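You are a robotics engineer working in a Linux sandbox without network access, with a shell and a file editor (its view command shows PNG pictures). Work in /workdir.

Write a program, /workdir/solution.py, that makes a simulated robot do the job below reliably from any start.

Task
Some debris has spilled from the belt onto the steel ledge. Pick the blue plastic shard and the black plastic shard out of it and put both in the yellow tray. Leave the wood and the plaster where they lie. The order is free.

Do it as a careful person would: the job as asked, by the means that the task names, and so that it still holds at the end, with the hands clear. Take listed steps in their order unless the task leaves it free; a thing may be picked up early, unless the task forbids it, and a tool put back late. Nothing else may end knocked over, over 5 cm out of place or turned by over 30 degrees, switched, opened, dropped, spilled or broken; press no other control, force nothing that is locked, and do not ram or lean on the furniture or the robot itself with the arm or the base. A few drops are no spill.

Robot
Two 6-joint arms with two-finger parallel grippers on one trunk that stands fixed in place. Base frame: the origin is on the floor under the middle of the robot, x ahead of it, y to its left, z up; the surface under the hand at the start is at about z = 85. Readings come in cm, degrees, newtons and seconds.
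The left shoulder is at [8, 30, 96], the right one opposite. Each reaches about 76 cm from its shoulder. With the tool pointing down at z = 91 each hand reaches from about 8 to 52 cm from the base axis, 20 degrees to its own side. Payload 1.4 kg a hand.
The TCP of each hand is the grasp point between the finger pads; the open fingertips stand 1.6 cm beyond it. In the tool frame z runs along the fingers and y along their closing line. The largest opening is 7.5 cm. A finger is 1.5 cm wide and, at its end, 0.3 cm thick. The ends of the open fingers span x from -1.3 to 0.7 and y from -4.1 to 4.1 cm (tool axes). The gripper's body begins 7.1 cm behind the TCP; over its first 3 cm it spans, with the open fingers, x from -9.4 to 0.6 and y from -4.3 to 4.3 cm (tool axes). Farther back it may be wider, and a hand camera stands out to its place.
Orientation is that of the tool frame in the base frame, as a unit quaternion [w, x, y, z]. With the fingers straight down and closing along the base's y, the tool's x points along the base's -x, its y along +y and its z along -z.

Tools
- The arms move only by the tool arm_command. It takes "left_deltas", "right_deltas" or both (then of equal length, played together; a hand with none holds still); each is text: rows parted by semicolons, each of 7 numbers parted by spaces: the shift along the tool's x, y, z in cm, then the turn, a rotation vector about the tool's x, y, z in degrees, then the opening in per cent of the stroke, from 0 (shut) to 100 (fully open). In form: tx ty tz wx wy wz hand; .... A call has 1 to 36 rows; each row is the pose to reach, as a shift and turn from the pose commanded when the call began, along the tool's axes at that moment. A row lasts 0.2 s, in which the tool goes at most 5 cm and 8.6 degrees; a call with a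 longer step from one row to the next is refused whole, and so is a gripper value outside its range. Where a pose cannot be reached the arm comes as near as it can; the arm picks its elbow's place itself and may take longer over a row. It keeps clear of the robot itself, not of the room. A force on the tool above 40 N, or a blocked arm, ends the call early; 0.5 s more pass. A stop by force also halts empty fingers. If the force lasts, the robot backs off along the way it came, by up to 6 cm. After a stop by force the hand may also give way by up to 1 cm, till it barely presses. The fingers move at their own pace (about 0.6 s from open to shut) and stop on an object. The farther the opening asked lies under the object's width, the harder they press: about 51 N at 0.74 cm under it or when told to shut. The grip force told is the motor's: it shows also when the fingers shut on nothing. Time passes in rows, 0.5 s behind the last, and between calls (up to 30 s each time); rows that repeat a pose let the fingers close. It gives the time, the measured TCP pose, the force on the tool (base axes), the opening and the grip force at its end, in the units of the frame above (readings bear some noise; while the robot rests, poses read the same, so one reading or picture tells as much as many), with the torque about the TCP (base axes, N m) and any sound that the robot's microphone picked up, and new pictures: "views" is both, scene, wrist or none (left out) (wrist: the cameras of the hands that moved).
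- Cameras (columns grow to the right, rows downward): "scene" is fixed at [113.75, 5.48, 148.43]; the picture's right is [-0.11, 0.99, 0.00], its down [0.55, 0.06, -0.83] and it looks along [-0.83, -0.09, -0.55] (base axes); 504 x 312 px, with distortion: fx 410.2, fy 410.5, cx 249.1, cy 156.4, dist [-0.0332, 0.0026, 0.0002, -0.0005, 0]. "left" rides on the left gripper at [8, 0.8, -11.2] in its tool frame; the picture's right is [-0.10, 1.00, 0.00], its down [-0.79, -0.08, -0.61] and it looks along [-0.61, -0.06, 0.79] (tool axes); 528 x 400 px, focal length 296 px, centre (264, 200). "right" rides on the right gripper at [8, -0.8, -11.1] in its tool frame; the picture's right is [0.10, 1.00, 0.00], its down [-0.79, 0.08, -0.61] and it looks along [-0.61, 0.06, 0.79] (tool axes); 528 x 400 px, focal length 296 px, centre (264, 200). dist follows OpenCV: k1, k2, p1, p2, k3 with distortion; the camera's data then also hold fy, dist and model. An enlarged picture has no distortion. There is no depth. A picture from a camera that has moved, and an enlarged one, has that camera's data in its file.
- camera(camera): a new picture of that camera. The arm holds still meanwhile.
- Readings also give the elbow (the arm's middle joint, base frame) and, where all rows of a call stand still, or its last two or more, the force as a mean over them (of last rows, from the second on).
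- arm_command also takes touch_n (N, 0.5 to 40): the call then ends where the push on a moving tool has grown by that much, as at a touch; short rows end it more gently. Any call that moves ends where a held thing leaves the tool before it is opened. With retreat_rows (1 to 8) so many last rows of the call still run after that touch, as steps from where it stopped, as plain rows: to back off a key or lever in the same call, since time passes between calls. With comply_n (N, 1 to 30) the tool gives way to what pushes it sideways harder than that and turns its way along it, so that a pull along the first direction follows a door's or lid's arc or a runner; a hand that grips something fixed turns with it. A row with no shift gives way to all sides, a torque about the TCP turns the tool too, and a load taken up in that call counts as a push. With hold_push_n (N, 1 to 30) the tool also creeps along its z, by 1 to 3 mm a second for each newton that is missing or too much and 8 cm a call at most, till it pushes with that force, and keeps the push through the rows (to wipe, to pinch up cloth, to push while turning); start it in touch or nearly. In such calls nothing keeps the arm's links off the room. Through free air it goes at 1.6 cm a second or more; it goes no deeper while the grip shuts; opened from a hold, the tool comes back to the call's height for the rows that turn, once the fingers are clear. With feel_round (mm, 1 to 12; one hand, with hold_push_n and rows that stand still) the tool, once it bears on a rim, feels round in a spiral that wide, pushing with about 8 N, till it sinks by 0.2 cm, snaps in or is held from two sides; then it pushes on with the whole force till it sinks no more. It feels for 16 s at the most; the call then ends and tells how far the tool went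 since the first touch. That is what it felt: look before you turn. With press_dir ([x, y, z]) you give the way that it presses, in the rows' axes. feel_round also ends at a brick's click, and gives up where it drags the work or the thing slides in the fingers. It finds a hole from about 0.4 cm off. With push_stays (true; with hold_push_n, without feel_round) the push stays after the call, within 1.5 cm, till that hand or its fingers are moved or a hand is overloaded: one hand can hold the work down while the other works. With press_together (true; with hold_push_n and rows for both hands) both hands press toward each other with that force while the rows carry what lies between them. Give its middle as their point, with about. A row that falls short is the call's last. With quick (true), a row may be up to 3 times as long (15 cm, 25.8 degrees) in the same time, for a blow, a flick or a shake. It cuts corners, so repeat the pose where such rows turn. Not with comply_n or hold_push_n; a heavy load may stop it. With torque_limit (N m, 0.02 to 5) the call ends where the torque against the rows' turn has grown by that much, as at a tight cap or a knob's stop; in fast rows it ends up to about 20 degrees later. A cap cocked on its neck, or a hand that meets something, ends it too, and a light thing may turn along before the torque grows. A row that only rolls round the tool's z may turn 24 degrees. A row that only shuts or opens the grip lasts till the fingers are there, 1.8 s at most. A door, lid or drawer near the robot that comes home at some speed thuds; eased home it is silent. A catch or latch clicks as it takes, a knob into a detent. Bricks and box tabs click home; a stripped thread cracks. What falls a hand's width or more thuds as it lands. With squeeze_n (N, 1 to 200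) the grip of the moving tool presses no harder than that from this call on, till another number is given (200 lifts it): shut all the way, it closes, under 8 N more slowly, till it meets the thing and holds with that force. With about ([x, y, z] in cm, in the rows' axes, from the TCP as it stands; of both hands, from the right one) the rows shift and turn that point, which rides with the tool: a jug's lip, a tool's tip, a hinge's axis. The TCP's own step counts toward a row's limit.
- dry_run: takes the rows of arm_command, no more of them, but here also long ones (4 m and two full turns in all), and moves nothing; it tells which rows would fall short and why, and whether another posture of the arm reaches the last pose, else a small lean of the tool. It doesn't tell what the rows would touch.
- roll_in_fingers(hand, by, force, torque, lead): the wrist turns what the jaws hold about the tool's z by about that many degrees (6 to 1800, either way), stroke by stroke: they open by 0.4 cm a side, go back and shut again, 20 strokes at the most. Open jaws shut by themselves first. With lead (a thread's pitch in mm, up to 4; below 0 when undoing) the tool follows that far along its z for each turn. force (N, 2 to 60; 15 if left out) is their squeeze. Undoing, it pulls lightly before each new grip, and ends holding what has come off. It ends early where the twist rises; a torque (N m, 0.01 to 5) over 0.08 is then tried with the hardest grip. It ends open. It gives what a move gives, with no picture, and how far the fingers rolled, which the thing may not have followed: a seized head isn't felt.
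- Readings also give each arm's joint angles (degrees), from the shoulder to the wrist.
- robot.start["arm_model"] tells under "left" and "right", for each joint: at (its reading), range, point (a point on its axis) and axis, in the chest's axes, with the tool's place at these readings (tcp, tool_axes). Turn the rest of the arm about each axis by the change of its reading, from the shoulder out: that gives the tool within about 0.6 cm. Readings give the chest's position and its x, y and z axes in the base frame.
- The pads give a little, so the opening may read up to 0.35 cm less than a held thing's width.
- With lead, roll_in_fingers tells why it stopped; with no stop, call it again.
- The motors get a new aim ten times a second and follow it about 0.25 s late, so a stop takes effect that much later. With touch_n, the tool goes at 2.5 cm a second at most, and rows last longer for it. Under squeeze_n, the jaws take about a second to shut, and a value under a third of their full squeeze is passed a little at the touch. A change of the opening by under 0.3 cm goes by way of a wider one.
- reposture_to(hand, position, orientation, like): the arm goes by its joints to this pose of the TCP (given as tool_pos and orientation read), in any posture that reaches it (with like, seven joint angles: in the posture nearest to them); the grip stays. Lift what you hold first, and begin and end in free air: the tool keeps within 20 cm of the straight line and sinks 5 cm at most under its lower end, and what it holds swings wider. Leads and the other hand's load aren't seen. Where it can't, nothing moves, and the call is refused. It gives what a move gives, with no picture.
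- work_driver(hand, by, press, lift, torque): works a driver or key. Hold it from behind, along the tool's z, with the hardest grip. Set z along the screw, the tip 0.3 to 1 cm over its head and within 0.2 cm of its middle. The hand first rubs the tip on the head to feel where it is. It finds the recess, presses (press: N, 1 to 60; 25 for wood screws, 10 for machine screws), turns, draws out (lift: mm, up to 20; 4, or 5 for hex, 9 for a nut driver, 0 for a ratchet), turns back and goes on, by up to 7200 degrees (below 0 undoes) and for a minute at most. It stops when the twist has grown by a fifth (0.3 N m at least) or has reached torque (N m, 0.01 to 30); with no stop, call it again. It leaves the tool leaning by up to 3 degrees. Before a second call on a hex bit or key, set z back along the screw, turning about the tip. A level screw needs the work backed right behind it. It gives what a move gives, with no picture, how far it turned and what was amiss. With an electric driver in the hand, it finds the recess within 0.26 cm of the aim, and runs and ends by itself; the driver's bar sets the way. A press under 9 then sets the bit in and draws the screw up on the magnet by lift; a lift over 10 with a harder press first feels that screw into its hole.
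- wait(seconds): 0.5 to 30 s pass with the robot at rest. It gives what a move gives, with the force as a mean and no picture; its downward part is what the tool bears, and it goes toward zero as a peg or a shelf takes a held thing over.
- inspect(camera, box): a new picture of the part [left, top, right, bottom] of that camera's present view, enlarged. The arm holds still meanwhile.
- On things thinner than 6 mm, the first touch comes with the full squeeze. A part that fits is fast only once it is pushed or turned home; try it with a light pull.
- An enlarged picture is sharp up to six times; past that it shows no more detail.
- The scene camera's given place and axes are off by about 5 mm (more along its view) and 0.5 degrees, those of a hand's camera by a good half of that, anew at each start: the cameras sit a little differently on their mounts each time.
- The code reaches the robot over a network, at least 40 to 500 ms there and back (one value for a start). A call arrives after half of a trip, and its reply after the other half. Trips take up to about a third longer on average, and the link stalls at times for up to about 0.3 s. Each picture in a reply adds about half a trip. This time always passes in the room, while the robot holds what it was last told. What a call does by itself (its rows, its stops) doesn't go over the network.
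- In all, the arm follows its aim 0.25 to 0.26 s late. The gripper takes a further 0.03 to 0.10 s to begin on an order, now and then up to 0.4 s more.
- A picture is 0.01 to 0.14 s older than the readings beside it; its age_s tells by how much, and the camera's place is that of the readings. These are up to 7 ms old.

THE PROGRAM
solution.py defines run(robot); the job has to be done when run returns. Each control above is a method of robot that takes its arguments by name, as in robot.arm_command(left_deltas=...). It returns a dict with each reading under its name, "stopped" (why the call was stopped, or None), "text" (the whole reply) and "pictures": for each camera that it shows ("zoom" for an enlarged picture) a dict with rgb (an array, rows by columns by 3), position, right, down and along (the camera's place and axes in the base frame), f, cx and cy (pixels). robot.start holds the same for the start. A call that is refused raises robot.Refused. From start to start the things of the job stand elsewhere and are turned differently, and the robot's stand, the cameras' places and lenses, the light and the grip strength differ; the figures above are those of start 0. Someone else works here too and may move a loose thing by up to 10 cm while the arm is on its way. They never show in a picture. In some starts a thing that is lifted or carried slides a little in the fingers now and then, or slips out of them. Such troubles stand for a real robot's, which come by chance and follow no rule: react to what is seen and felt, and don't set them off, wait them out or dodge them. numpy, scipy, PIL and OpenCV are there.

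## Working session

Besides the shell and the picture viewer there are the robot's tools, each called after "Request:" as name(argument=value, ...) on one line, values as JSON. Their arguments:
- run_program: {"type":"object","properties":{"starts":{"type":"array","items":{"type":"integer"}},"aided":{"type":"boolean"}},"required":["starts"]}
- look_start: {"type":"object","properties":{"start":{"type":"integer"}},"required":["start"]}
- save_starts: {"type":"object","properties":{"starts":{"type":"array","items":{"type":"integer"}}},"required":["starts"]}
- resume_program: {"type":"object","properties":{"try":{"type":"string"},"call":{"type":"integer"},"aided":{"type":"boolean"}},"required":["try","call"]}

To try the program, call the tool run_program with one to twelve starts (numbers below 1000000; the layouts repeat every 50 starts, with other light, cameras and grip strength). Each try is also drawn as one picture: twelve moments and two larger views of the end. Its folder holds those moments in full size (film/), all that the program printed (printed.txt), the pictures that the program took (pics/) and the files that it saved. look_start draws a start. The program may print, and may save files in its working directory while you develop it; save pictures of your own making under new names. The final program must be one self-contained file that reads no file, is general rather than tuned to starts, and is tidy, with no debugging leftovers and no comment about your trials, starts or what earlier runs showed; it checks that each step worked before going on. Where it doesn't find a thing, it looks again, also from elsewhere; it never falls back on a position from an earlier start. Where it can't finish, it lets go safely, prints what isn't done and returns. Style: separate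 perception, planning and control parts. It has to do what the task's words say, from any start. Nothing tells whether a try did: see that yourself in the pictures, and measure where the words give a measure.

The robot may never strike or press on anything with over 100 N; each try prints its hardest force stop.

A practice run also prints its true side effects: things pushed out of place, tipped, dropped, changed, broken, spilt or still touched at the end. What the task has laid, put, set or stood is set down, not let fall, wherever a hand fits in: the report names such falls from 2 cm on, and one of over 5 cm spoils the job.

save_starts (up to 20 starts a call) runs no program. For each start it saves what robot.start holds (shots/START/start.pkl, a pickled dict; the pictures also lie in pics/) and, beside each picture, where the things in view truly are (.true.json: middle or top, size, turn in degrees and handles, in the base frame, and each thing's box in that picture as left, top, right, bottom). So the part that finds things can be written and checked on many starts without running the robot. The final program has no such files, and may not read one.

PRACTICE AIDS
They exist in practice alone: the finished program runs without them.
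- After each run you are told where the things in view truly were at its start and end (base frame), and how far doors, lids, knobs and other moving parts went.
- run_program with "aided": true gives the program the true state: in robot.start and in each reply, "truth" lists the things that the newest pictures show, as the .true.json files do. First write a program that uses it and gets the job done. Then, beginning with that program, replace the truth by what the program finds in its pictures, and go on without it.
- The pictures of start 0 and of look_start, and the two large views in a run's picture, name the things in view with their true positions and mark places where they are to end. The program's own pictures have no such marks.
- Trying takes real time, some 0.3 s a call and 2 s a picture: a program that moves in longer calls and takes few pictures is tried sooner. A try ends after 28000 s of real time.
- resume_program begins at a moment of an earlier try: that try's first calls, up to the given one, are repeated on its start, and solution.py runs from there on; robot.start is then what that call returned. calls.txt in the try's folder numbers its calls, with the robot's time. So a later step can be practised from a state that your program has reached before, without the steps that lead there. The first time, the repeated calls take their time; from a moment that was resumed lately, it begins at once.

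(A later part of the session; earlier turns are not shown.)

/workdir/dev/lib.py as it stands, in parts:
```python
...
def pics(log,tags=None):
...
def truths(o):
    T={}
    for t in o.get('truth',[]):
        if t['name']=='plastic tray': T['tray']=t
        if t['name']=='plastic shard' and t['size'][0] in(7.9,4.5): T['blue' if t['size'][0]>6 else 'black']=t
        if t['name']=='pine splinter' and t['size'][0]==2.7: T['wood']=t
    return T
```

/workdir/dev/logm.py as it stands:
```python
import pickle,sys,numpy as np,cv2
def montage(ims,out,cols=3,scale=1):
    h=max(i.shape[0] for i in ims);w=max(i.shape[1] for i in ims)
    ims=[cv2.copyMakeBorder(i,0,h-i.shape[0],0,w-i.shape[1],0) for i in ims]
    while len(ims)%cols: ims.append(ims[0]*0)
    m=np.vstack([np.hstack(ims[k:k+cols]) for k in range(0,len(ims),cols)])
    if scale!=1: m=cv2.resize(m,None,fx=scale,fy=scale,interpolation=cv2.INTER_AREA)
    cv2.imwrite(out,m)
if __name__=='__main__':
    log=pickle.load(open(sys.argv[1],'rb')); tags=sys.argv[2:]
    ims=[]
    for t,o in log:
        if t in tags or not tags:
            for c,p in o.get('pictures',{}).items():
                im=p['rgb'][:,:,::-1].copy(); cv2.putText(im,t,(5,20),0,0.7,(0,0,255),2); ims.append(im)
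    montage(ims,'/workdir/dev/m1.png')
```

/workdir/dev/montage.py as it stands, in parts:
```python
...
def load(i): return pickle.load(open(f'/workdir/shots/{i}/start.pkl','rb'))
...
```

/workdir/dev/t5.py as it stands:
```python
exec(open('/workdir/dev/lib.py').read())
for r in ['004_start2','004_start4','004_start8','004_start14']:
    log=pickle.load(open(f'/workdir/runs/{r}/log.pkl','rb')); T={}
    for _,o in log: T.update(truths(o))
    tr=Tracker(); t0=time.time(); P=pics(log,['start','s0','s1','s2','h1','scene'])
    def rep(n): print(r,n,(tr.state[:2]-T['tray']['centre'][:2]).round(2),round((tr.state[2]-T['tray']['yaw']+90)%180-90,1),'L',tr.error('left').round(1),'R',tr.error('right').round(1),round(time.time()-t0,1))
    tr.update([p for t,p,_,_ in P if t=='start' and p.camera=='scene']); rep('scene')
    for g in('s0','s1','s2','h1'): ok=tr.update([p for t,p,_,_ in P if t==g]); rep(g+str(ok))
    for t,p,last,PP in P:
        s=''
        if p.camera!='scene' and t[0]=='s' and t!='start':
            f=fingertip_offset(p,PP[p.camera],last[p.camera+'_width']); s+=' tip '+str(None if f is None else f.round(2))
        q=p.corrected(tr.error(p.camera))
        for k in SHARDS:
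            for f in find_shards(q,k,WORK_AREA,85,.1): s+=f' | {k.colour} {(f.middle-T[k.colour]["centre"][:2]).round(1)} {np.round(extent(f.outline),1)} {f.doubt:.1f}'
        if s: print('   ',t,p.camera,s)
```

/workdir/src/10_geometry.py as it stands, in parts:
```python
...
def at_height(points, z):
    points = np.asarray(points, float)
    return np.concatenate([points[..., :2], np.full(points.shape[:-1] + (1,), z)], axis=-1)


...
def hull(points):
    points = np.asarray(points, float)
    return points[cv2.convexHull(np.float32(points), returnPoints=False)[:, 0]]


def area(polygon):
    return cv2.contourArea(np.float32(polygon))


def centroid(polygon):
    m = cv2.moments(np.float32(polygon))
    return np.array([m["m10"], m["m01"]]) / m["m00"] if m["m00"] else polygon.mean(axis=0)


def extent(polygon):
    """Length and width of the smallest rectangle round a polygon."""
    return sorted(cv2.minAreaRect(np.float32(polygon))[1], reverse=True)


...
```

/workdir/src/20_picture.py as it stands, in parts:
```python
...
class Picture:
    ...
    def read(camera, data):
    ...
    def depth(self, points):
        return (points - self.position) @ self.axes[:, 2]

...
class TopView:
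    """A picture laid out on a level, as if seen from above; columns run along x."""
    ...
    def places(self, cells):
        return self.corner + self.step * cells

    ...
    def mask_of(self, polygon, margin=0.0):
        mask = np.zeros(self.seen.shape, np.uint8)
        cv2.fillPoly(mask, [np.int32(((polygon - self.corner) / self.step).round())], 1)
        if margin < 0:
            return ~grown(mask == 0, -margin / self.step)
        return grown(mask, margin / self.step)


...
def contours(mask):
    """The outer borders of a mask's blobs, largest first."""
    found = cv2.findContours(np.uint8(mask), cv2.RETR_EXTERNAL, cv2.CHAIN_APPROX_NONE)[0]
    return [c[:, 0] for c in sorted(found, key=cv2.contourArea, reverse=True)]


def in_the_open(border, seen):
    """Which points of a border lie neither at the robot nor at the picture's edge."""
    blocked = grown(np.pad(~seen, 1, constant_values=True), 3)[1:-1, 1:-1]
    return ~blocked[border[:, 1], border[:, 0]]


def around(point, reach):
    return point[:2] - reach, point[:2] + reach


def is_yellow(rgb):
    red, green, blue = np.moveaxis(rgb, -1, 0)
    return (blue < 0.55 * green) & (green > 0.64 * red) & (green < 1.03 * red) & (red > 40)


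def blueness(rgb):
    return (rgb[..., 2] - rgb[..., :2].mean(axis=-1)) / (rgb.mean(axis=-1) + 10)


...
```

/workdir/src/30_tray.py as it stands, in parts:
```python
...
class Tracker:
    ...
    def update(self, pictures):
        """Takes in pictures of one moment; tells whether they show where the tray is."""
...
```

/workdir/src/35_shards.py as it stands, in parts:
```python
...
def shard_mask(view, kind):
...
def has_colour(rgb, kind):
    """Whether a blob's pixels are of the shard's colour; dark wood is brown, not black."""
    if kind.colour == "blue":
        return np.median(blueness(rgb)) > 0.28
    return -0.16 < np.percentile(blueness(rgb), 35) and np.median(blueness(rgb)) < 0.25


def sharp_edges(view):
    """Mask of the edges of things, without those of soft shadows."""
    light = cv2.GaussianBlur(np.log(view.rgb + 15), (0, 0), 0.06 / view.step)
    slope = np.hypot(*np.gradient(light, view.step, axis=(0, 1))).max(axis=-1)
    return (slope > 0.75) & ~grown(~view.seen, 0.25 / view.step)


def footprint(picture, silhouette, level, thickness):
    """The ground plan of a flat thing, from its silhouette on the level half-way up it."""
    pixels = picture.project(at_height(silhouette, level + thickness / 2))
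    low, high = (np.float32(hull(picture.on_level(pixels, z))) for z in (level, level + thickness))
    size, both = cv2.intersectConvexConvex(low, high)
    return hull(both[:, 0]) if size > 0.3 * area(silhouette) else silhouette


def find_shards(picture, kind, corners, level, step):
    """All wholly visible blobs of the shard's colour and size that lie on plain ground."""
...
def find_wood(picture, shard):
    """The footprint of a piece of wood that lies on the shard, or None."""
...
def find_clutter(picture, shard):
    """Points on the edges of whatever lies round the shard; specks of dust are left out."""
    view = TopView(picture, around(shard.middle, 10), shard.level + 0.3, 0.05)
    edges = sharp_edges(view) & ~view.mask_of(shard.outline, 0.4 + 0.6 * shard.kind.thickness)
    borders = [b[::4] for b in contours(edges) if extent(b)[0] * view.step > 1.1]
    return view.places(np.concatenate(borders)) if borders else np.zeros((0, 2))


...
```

```bash
cd /workdir && python3 dev/logm.py runs/004_start4/log.pkl start s0 s1 h0 h1 h2 h3 h4 && python3 dev/t5.py
```

```text
004_start2 scene [0.64 1.53] 1.0 L [0. 0. 0. 0. 0. 0.] R [0. 0. 0. 0. 0. 0.] 1.3
004_start2 s0True [0.42 0.76] 1.0 L [-2.5 -2.3 -2.3 -0.  -0.2  0. ] R [-1.8  0.9  0.3  0.1  0.4 -0.1] 1.8
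004_start2 s1True [-0.12  0.45] 0.8 L [-2.2 -2.3 -3.1 -0.3 -0.4  0. ] R [-1.5  1.6  0.3  0.5  0.8 -0.5] 2.2
004_start2 s2True [-0.01  0.37] 0.7 L [-2.4 -1.9 -3.2 -0.2 -0.6 -0. ] R [-1.9  1.6  0.5  0.5  1.  -0.6] 2.7
004_start2 h1True [0.05 0.32] 0.8 L [-2.6 -2.1 -3.1 -0.2 -0.6 -0.2] R [-1.9  1.8  0.6  0.4  0.9 -0.6] 3.1
    start scene  | black [ 13. -14.] [5.3 1.8] 1.0
    s0 left  tip [ 0.05 -0.11  0.03] | blue [-1.2  0.2] [6.4 3. ] 1.7
    s1 left  tip [ 0.09 -0.12  0.06] | black [13.  -5.9] [3.6 1.5] 1.6 | blue [-0.8  0. ] [6.1 3.1] 1.9
    s2 left  tip None | blue [-0.5 -0.1] [7.1 3.1] 0.9
    s0 right  tip [-0.13 -0.29 -0.08] | black [-0.2  0.5] [4.1 1.5] 0.9
    s1 right  tip None
    s2 right  tip [-0.13 -0.31 -0.08] | black [-0.   0.9] [4.2 1.5] 0.7
    scene scene  | black [ 13.1 -13.9] [5.3 1.7] 1.1 | blue [-0.6  0. ] [6.4 3. ] 1.7
    h1 left  | blue [-0.5 -0.3] [7.  3.1] 1.0
    h1 right  | black [0.  1.3] [4.2 1.6] 0.6
004_start4 scene [ 1.32 -0.52] 0.5 L [0. 0. 0. 0. 0. 0.] R [0. 0. 0. 0. 0. 0.] 1.1
004_start4 s0True [0.69 0.56] 0.7 L [-2.2  1.1  1.2  0.4 -0.5  0.3] R [-3.4 -2.3  0.9 -0.1  0.2  0. ] 1.6
004_start4 s1True [0.15 0.11] 0.5 L [-1.3  0.3  0.6  0.4 -0.6  0.2] R [-3.  -1.5  0.6  0.2  0.4 -0.1] 2.0
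004_start4 s2True [ 0.19 -0.01] 0.6 L [-1.2  0.5  0.7  0.4 -0.8  0.2] R [-3.5 -1.2  0.8  0.2  0.7 -0.2] 2.5
004_start4 h1True [0.13 0.08] 0.5 L [-1.2  0.6  0.6  0.2 -0.6  0.1] R [-3.  -1.3  0.4  0.4  0.5  0.1] 2.9
    start scene  | black [0.1 0.1] [3.8 1.5] 1.0 | black [ 14.8 -18.2] [3.6 1.8] 1.3 | blue [-0.2 -1.1] [5.5 3.2] 2.9
    s0 left  tip [-0.17  0.16 -0.12] | blue [-0.4 -0.6] [7. 3.] 1.2
    s1 left  tip None | blue [ 0.  -0.8] [7.3 3.1] 0.8
    s2 left  tip [-0.16  0.12 -0.11] | black [13.3 42.5] [5.2 1.2] 2.1 | blue [-0.1 -0.8] [7.3 3.2] 0.8
    s0 right  tip [-0.04 -0.23 -0.01] | black [-0.2  0.3] [3.8 1.7] 0.8
    s1 right  tip None
    s2 right  tip None | black [0.3 0.3] [4.1 1.7] 0.6
    scene scene  | black [0.1 0.1] [3.8 1.5] 1.0 | black [ 14.8 -18.2] [3.6 1.8] 1.3 | blue [-0.2 -1.1] [5.6 3.2] 2.8
    h1 left  | blue [ 0.4 -0.9] [7.2 3.3] 1.1
    h1 right  | black [0.3 0.2] [4.  1.6] 0.7
004_start8 scene [1.39 1.  ] -0.7 L [0. 0. 0. 0. 0. 0.] R [0. 0. 0. 0. 0. 0.] 1.0
004_start8 s0True [0.1 0.9] -0.6 L [-0.7 -0.2  5.3  0.4 -0.4  0.1] R [-4.9 -0.1 -2.9  0.2  0.5  0.4] 1.5
004_start8 s1True [0.07 0.24] -0.2 L [ 0.7 -1.4  5.6  0.5 -0.5 -0. ] R [-5.9 -0.2 -2.4  0.2  0.7  0.2] 2.0
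004_start8 s2True [0.13 0.23] -0.2 L [ 0.7 -1.3  5.7  0.4 -0.6 -0.1] R [-5.9 -0.1 -2.5  0.2  0.9  0.2] 2.4
004_start8 h1True [0.18 0.1 ] -0.3 L [ 1.  -1.4  5.6  0.5 -0.6 -0.1] R [-6.   0.  -2.4  0.2  0.9  0.2] 2.9
    s0 left  tip None | black [16.8 41.7] [4.9 1.5] 1.1 | blue [-0.1  0.4] [6.2 3.2] 1.8
    s1 left  tip None
    s2 left  tip None | blue [0.4 0.4] [7.2 3.2] 0.7
    s0 right  tip [0.06 0.05 0.04] | black [0.3 1. ] [4.  1.4] 0.8
    s1 right  tip None | black [ 0.2 -0.1] [3.9 1.5] 0.9
    s2 right  tip None | black [0.6 0.5] [4.1 1.5] 0.7
    scene scene  | blue [-0.3  0.4] [6.4 2.9] 1.8
    h1 left  | blue [ 1.  -0.4] [7.3 3.3] 0.5
    h1 right  | black [0.5 0.4] [4.1 1.8] 0.5
004_start14 scene [-2.02 -0.59] -0.6 L [0. 0. 0. 0. 0. 0.] R [0. 0. 0. 0. 0. 0.] 1.1
004_start14 s0True [-1.17  0.27] -0.7 L [ 1.5  3.8 -5.  -0.2 -0.2  0.3] R [0. 0. 0. 0. 0. 0.] 1.4
004_start14 s1True [-0.89 -0.13] -0.2 L [ 1.4  3.5 -4.1 -0.2 -0.5  0.4] R [-2.2 -1.6  5.9 -0.   0.3  0.2] 1.9
004_start14 s2True [-0.8  -0.07] -0.2 L [ 1.6  3.3 -4.  -0.3 -0.5  0.2] R [-2.2 -1.5  5.9  0.   0.4  0.2] 2.1
004_start14 h1True [-0.05 -0.23] 0.1 L [ 1.3  3.3 -3.9  0.1 -0.7  0.2] R [-3.5 -0.9  6.2 -0.5  0.6 -0. ] 2.6
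    start scene  | black [ 17.7 -25.9] [4.4 1. ] 0.9 | black [ 17.7 -16.4] [4.6 1.1] 0.9 | black [17.3 48.7] [4.3 1.1] 1.0 | black [18.4 -2.9] [3.9 2.3] 1.2 | black [ 17.7 -42.5] [4.4 0.7] 1.2 | black [17.4 61.6] [3.7 1.4] 1.4 | black [17.8  2. ] [3.5 1.3] 1.6 | black [-0.1 -0.2] [3.8 1.3] 1.7 | black [ 17.5 -11.5] [3.6 0.7] 2.2
    s0 left  tip [ 0.04 -0.21  0.02]
    s1 left  tip [ 0.06 -0.19  0.03] | black [14.9 -6.1] [5.4 1.1] 2.1 | black [15.8 48.2] [5.8 1.2] 2.3 | blue [-0.4 -1.3] [7.  2.9] 1.2
    s2 left  tip None | black [17.2 29.5] [4.4 1.2] 1.6 | black [18.  24.2] [4.5 0.8] 2.0 | blue [ 0.1 -0.9] [7.2 3.1] 0.8
    s0 right  tip [-0.04 -0.02 -0.03]
    s1 right  tip [-0.05  0.   -0.04] | black [-1.1  0.2] [4.1 1.5] 0.6 | black [15.9  8.2] [5.2 2.6] 2.5
    s2 right  tip None
    scene scene  | black [17.8  2. ] [4.4 1.3] 0.6 | black [ 17.7 -16.5] [4.4 1.1] 0.9 | black [ 17.8 -25.8] [4.4 0.9] 1.0 | black [18.4 -2.9] [4.  2.3] 1.2 | black [ 17.7 -42.4] [4.4 0.7] 1.2 | black [17.3 61.6] [3.7 1.4] 1.4 | black [-0.1 -0.2] [3.8 1.4] 1.6 | black [17.2 48.9] [3.5 1.1] 1.7 | black [ 17.5 -11.4] [3.4 0.7] 2.4
    h1 left  | blue [ 0.6 -1.2] [7.3 3.2] 0.6
    h1 right  | black [0.5 0.3] [4.1 1.8] 0.4
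```

View /workdir/dev/m1.png

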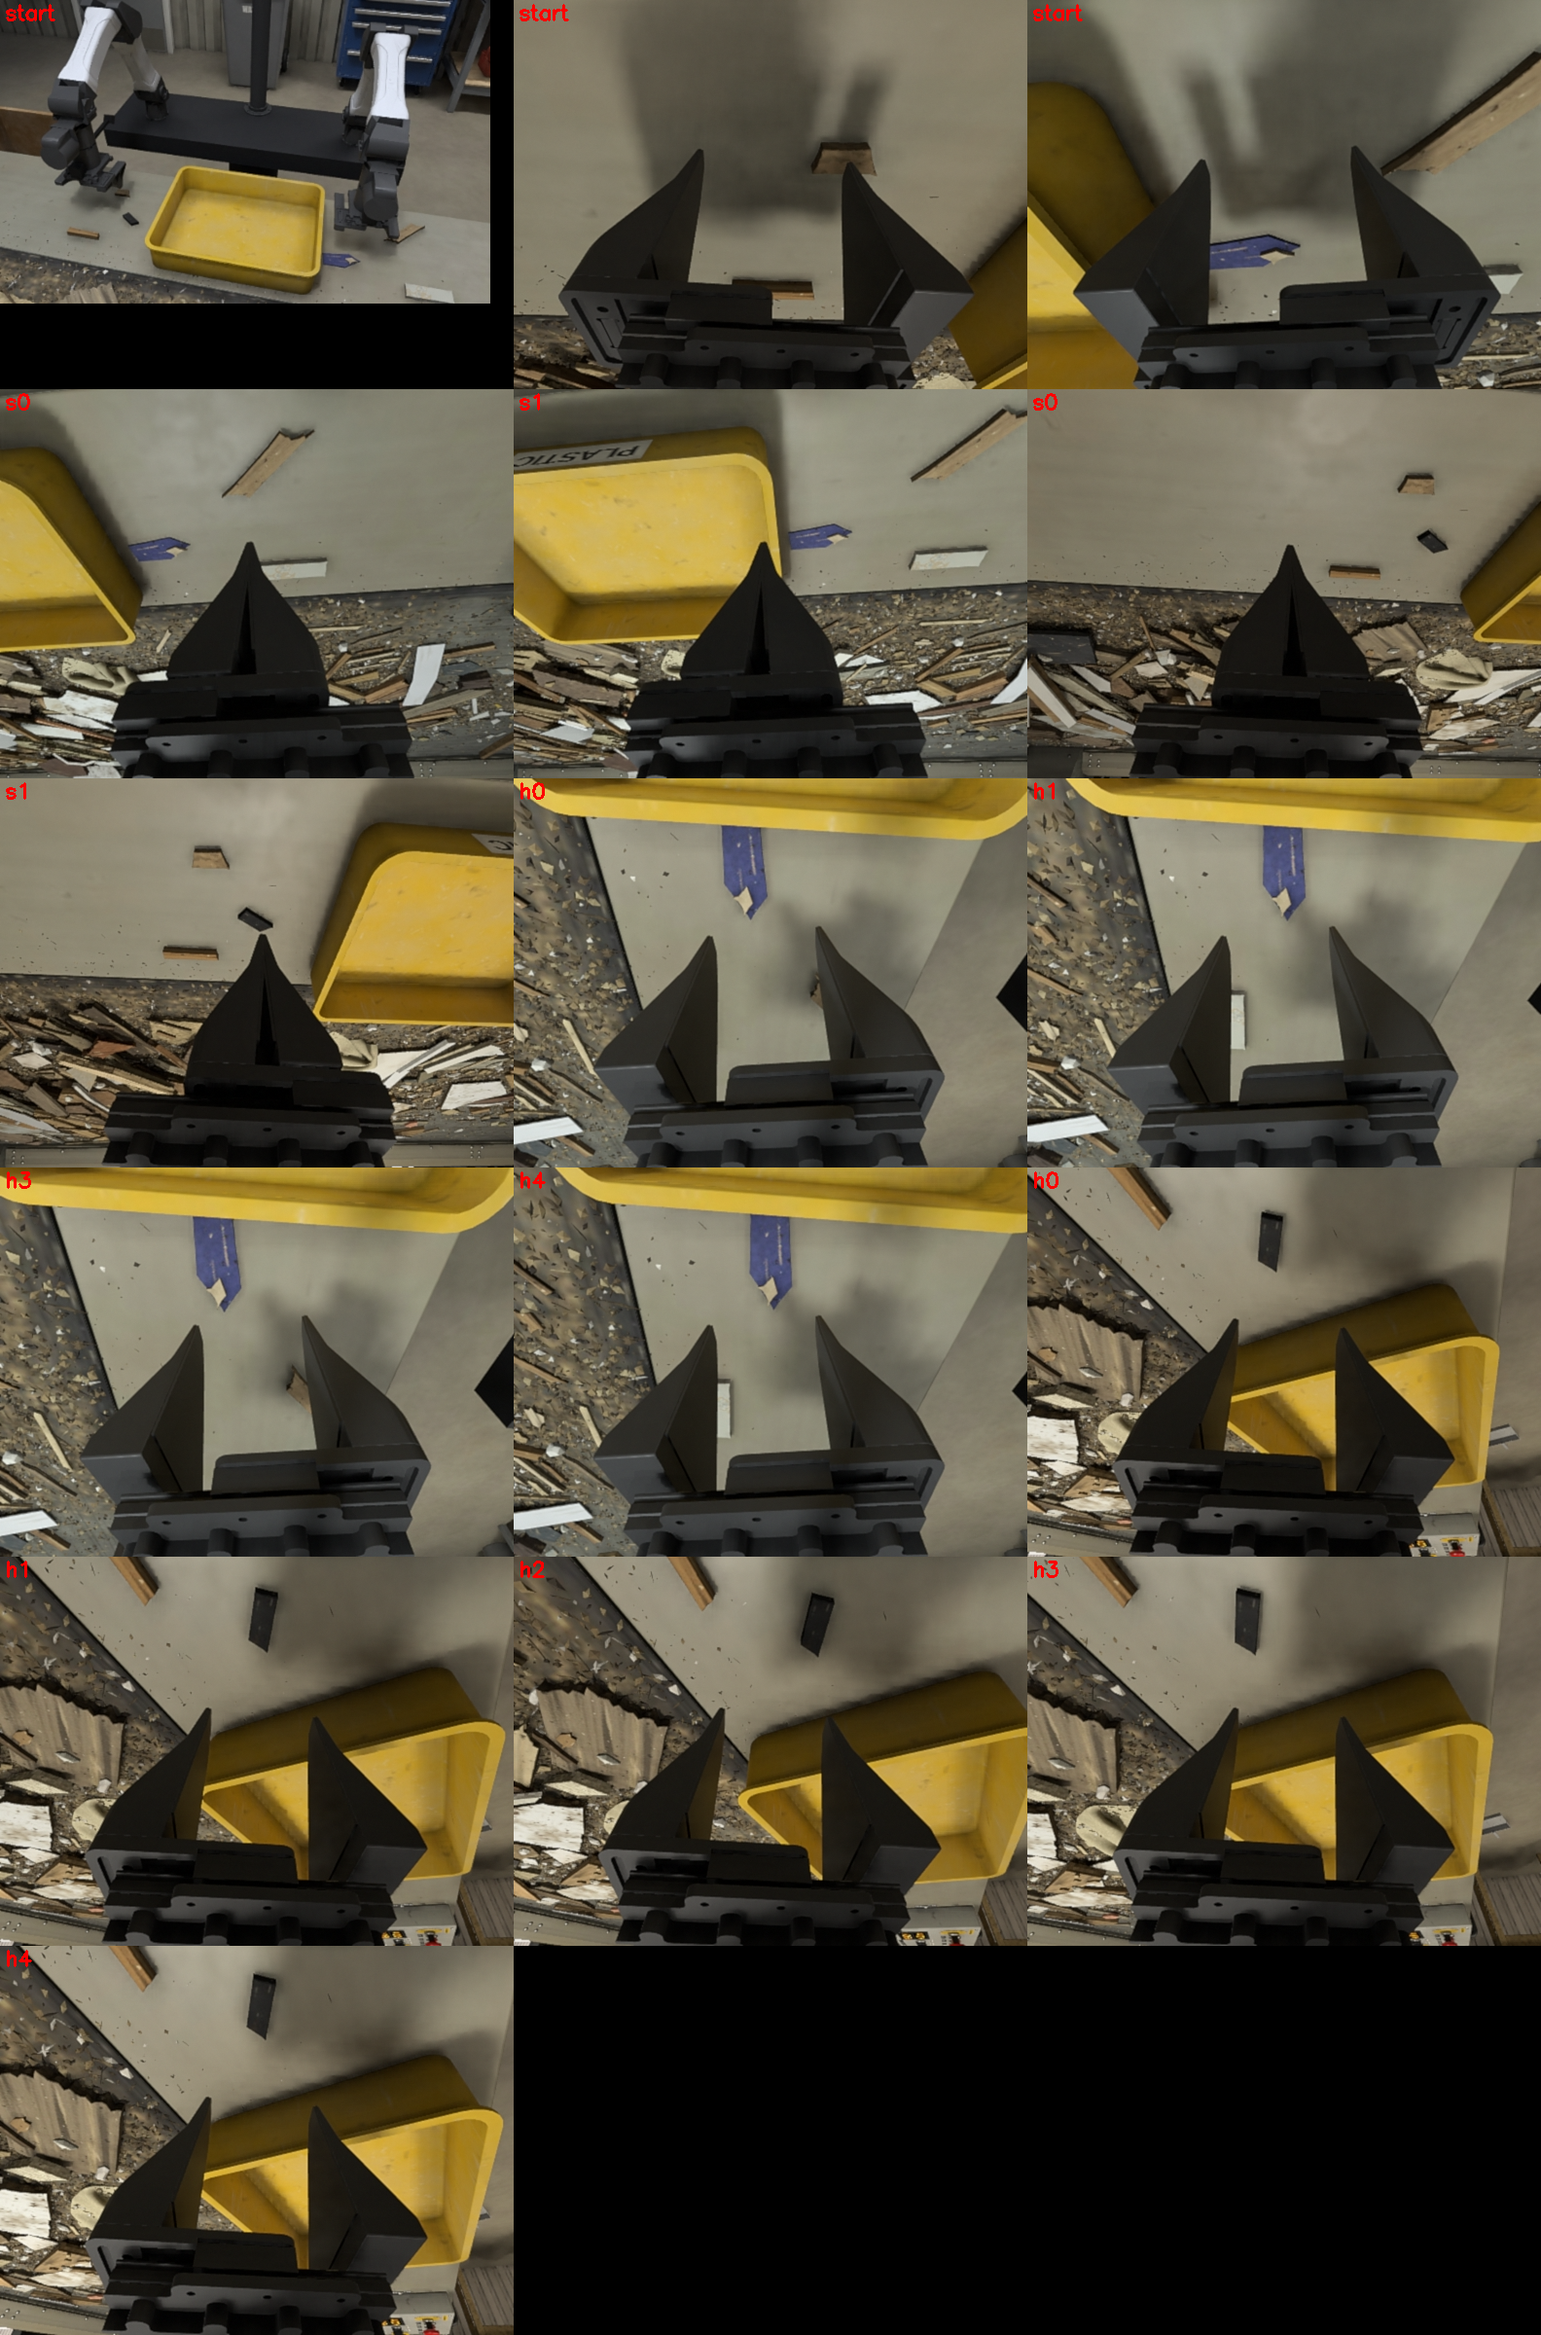

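```bash
cd /workdir && cat > dev/t6.py <<'EOF'
exec(open('/workdir/dev/lib.py').read())
rows=[]
def cands(picture,kind,T,name):
    step=.1; level=85
    view = TopView(picture, WORK_AREA, level + kind.thickness / 2, step)
    rough = sharp_edges(view); light=view.rgb.max(-1)
    for border in contours(shard_mask(view, kind)):
        if area(border) * step ** 2 < 0.3 * kind.length * kind.width: break
        silhouette = hull(view.places(border))
        outline = footprint(picture, silhouette, level, kind.thickness)
        misfit = np.abs(np.array(extent(outline)) - [kind.length, kind.width])
        if np.any(misfit > [0.3 * kind.length, 1.3]) or in_the_open(border, view.seen).mean() < 0.97: continue
        body = view.mask_of(view.places(border))
        ring = view.mask_of(silhouette, 2.0) & ~view.mask_of(silhouette, 0.8) & view.seen
        if not(ring.any() and has_colour(view.rgb[body], kind)): continue
        d=np.linalg.norm(centroid(outline)-T['black']['centre'][:2])
        own=np.median(light[body]); L=light[ring&~is_yellow(view.rgb)]
        if len(L)==0: continue
        rows.append((d<3,name,picture.camera,rough[ring].mean(),own/np.median(L),own/np.percentile(L,15),np.percentile(L,15)/np.percentile(L,85),np.median(blueness(view.rgb[body])),picture.depth(at_height(centroid(outline),85))/picture.focal,*extent(outline)))
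import os
for r in sorted(glob.glob('/workdir/runs/00[346]_*')):
    log=pickle.load(open(f'{r}/log.pkl','rb')); T={}
    for _,o in log: T.update(truths(o))
    if 'black' not in T: continue
    for t,p,last,PP in pics(log): cands(p,SHARDS[0],T,r[-11:]+t)
for s in range(20):
    o=pickle.load(open(f'/workdir/shots/{s}/start.pkl','rb')); T={}
    for f in glob.glob(f'/workdir/shots/{s}/pics/*.true.json'):
        j=json.load(open(f)); T.update(truths({'truth':j if isinstance(j,list) else j.get('things',j)}))
    if 'black' not in T: T['black']={'centre':[0,0,0]}
    for t,p,last,PP in pics([('st',o)]): cands(p,SHARDS[0],T,str(s))
pickle.dump(rows,open('/workdir/dev/rows.pkl','wb'))
A=np.array([r[3:] for r in rows]); ok=np.array([r[0] for r in rows])
print('rough own/med own/p15 p15/p85 blue res len wid')
for m in(ok,~ok): print(m.sum()); print(np.percentile(A[m],[0,2,10,50,90,98,100],axis=0).round(2))
for r in rows:
    if not r[0] and r[3]<.3 and r[5]<.6: print(r[1:3],np.round(r[3:],2))
print()
for r in rows:
    if r[0] and (r[3]>.2 or r[5]>.55): print(r[1:3],np.round(r[3:],2))
EOF
python3 dev/t6.py
```

```text
rough own/med own/p15 p15/p85 blue res len wid
53
[[ 0.    0.19  0.25  0.58 -0.13  0.06  3.53  1.3 ]
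 [ 0.    0.21  0.26  0.59 -0.13  0.07  3.62  1.3 ]
 [ 0.    0.24  0.3   0.63 -0.13  0.07  3.74  1.34]
 [ 0.    0.3   0.33  0.88 -0.09  0.09  3.98  1.6 ]
 [ 0.11  0.33  0.38  0.97 -0.05  0.3   4.24  1.76]
 [ 0.12  0.38  0.39  0.97 -0.03  0.36  4.33  1.89]
 [ 0.14  0.38  0.42  0.98 -0.03  0.36  4.49  1.96]]
107
[[ 0.    0.11  0.28  0.14 -0.15  0.06  3.18  0.7 ]
 [ 0.    0.15  0.31  0.15 -0.15  0.09  3.2   0.78]
 [ 0.    0.31  0.53  0.43 -0.14  0.11  3.36  0.96]
 [ 0.05  0.61  0.81  0.54 -0.11  0.2   4.09  1.41]
 [ 0.17  0.67  0.91  0.67 -0.07  0.34  5.13  2.36]
 [ 0.23  0.73  0.99  0.9  -0.03  0.36  5.58  2.87]
 [ 0.25  0.77  0.99  0.92  0.24  0.45  5.79  3.08]]
('004_start14s1', 'right') [ 0.    0.31  0.36  0.83 -0.1   0.11  3.96  1.42]
('/004_start4h0', 'right') [ 0.03  0.52  0.53  0.88 -0.1   0.15  3.71  1.67]
('/004_start4h3', 'right') [ 0.04  0.52  0.54  0.88 -0.1   0.14  3.27  1.59]
('/004_start8s1', 'right') [ 0.    0.29  0.31  0.9  -0.06  0.11  3.51  1.45]
('/004_start8h2', 'left') [ 0.08  0.11  0.28  0.33 -0.14  0.1   4.34  0.78]
('006_start14c10', 'right') [ 0.    0.31  0.35  0.86 -0.11  0.11  3.77  1.51]
('/006_start8c3', 'left') [ 0.09  0.17  0.29  0.19 -0.14  0.15  5.79  2.88]
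('/006_start8c5', 'left') [ 0.05  0.32  0.37  0.5  -0.12  0.15  5.09  3.  ]
('/006_start8c1', 'right') [ 0.    0.3   0.32  0.9  -0.09  0.12  3.33  1.18]
('/006_start8c7', 'right') [ 0.    0.29  0.31  0.89 -0.05  0.09  3.7   1.41]
('/006_start8c8', 'right') [ 0.    0.3   0.32  0.92 -0.07  0.1   3.32  1.43]
('6', 'scene') [ 0.05  0.39  0.46  0.44 -0.05  0.45  3.37  1.24]
```

```bash
cd /workdir && cat > dev/t7.py <<'EOF'
exec(open('/workdir/dev/lib.py').read())
ims=[]
for r in ['004_start2','004_start4','004_start8','004_start14']:
    log=pickle.load(open(f'/workdir/runs/{r}/log.pkl','rb')); T={}
    for _,o in log: T.update(truths(o))
    for t,p,last,PP in pics(log,['h1']):
        if p.camera!='left': continue
        f=find_shards(p,SHARDS[1],WORK_AREA,85,.1)[0]
        f=find_shards(p,SHARDS[1],around(f.middle,8),85,.04)[0]
        v=TopView(p,around(f.middle,6),85.5,0.025); w=find_wood(p,f); c=find_clutter(p,f)
        im=np.uint8(np.clip(v.rgb[...,::-1]*1.3,0,255)).copy()
        for poly,col in((f.outline,(0,255,0)),(w,(0,0,255))):
            cv2.polylines(im,[np.int32((poly-v.corner)/v.step)],True,col,1)
        for q in c: cv2.circle(im,np.int32((q-v.corner)/v.step),1,(255,0,255))
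        b=blueness(v.rgb); ring=v.mask_of(f.outline,1.5)&~v.mask_of(f.outline,.7)
        print(r,np.percentile(b[ring],[5,50,95]).round(2),np.percentile(b[v.mask_of(w,-.15)],[5,50,95]).round(2),np.percentile(b[v.mask_of(f.outline,-.2)],[25,50,95]).round(2),np.round(extent(f.outline),2),np.round(extent(w),2),(centroid(w)-f.middle).round(2),np.subtract(T['wood']['centre'],T['blue']['centre']).round(2))
        ims+=[im,cv2.cvtColor(np.uint8(np.clip(128+(b-np.median(b[ring]))*500,0,255)),cv2.COLOR_GRAY2BGR)]
montage(ims,'/workdir/dev/m1.png',4,.8)
EOF
python3 dev/t7.py
```

```text
004_start2 [-0.17 -0.12  0.  ] [-0.26 -0.24 -0.2 ] [0.26 0.36 0.41] [7.04 3.15] [1.72 1.33] [2.32 0.15] [ 2.1 -0.1  0.4]
004_start4 [-0.81 -0.14 -0.13] [-0.24 -0.22 -0.18] [0.28 0.38 0.43] [7.18 3.26] [1.72 1.39] [0.   2.25] [0.  2.1 0.4]
004_start8 [-0.15 -0.14 -0.11] [-0.23 -0.22 -0.18] [0.29 0.38 0.43] [7.51 3.36] [1.75 1.38] [ 1.38 -2.14] [ 1.3 -1.6  0.4]
004_start14 [-0.15 -0.11  0.  ] [-0.22 -0.21 -0.18] [0.29 0.41 0.45] [7.51 3.27] [1.7  1.35] [-1.58  1.72] [-1.3  1.6  0.4]
```

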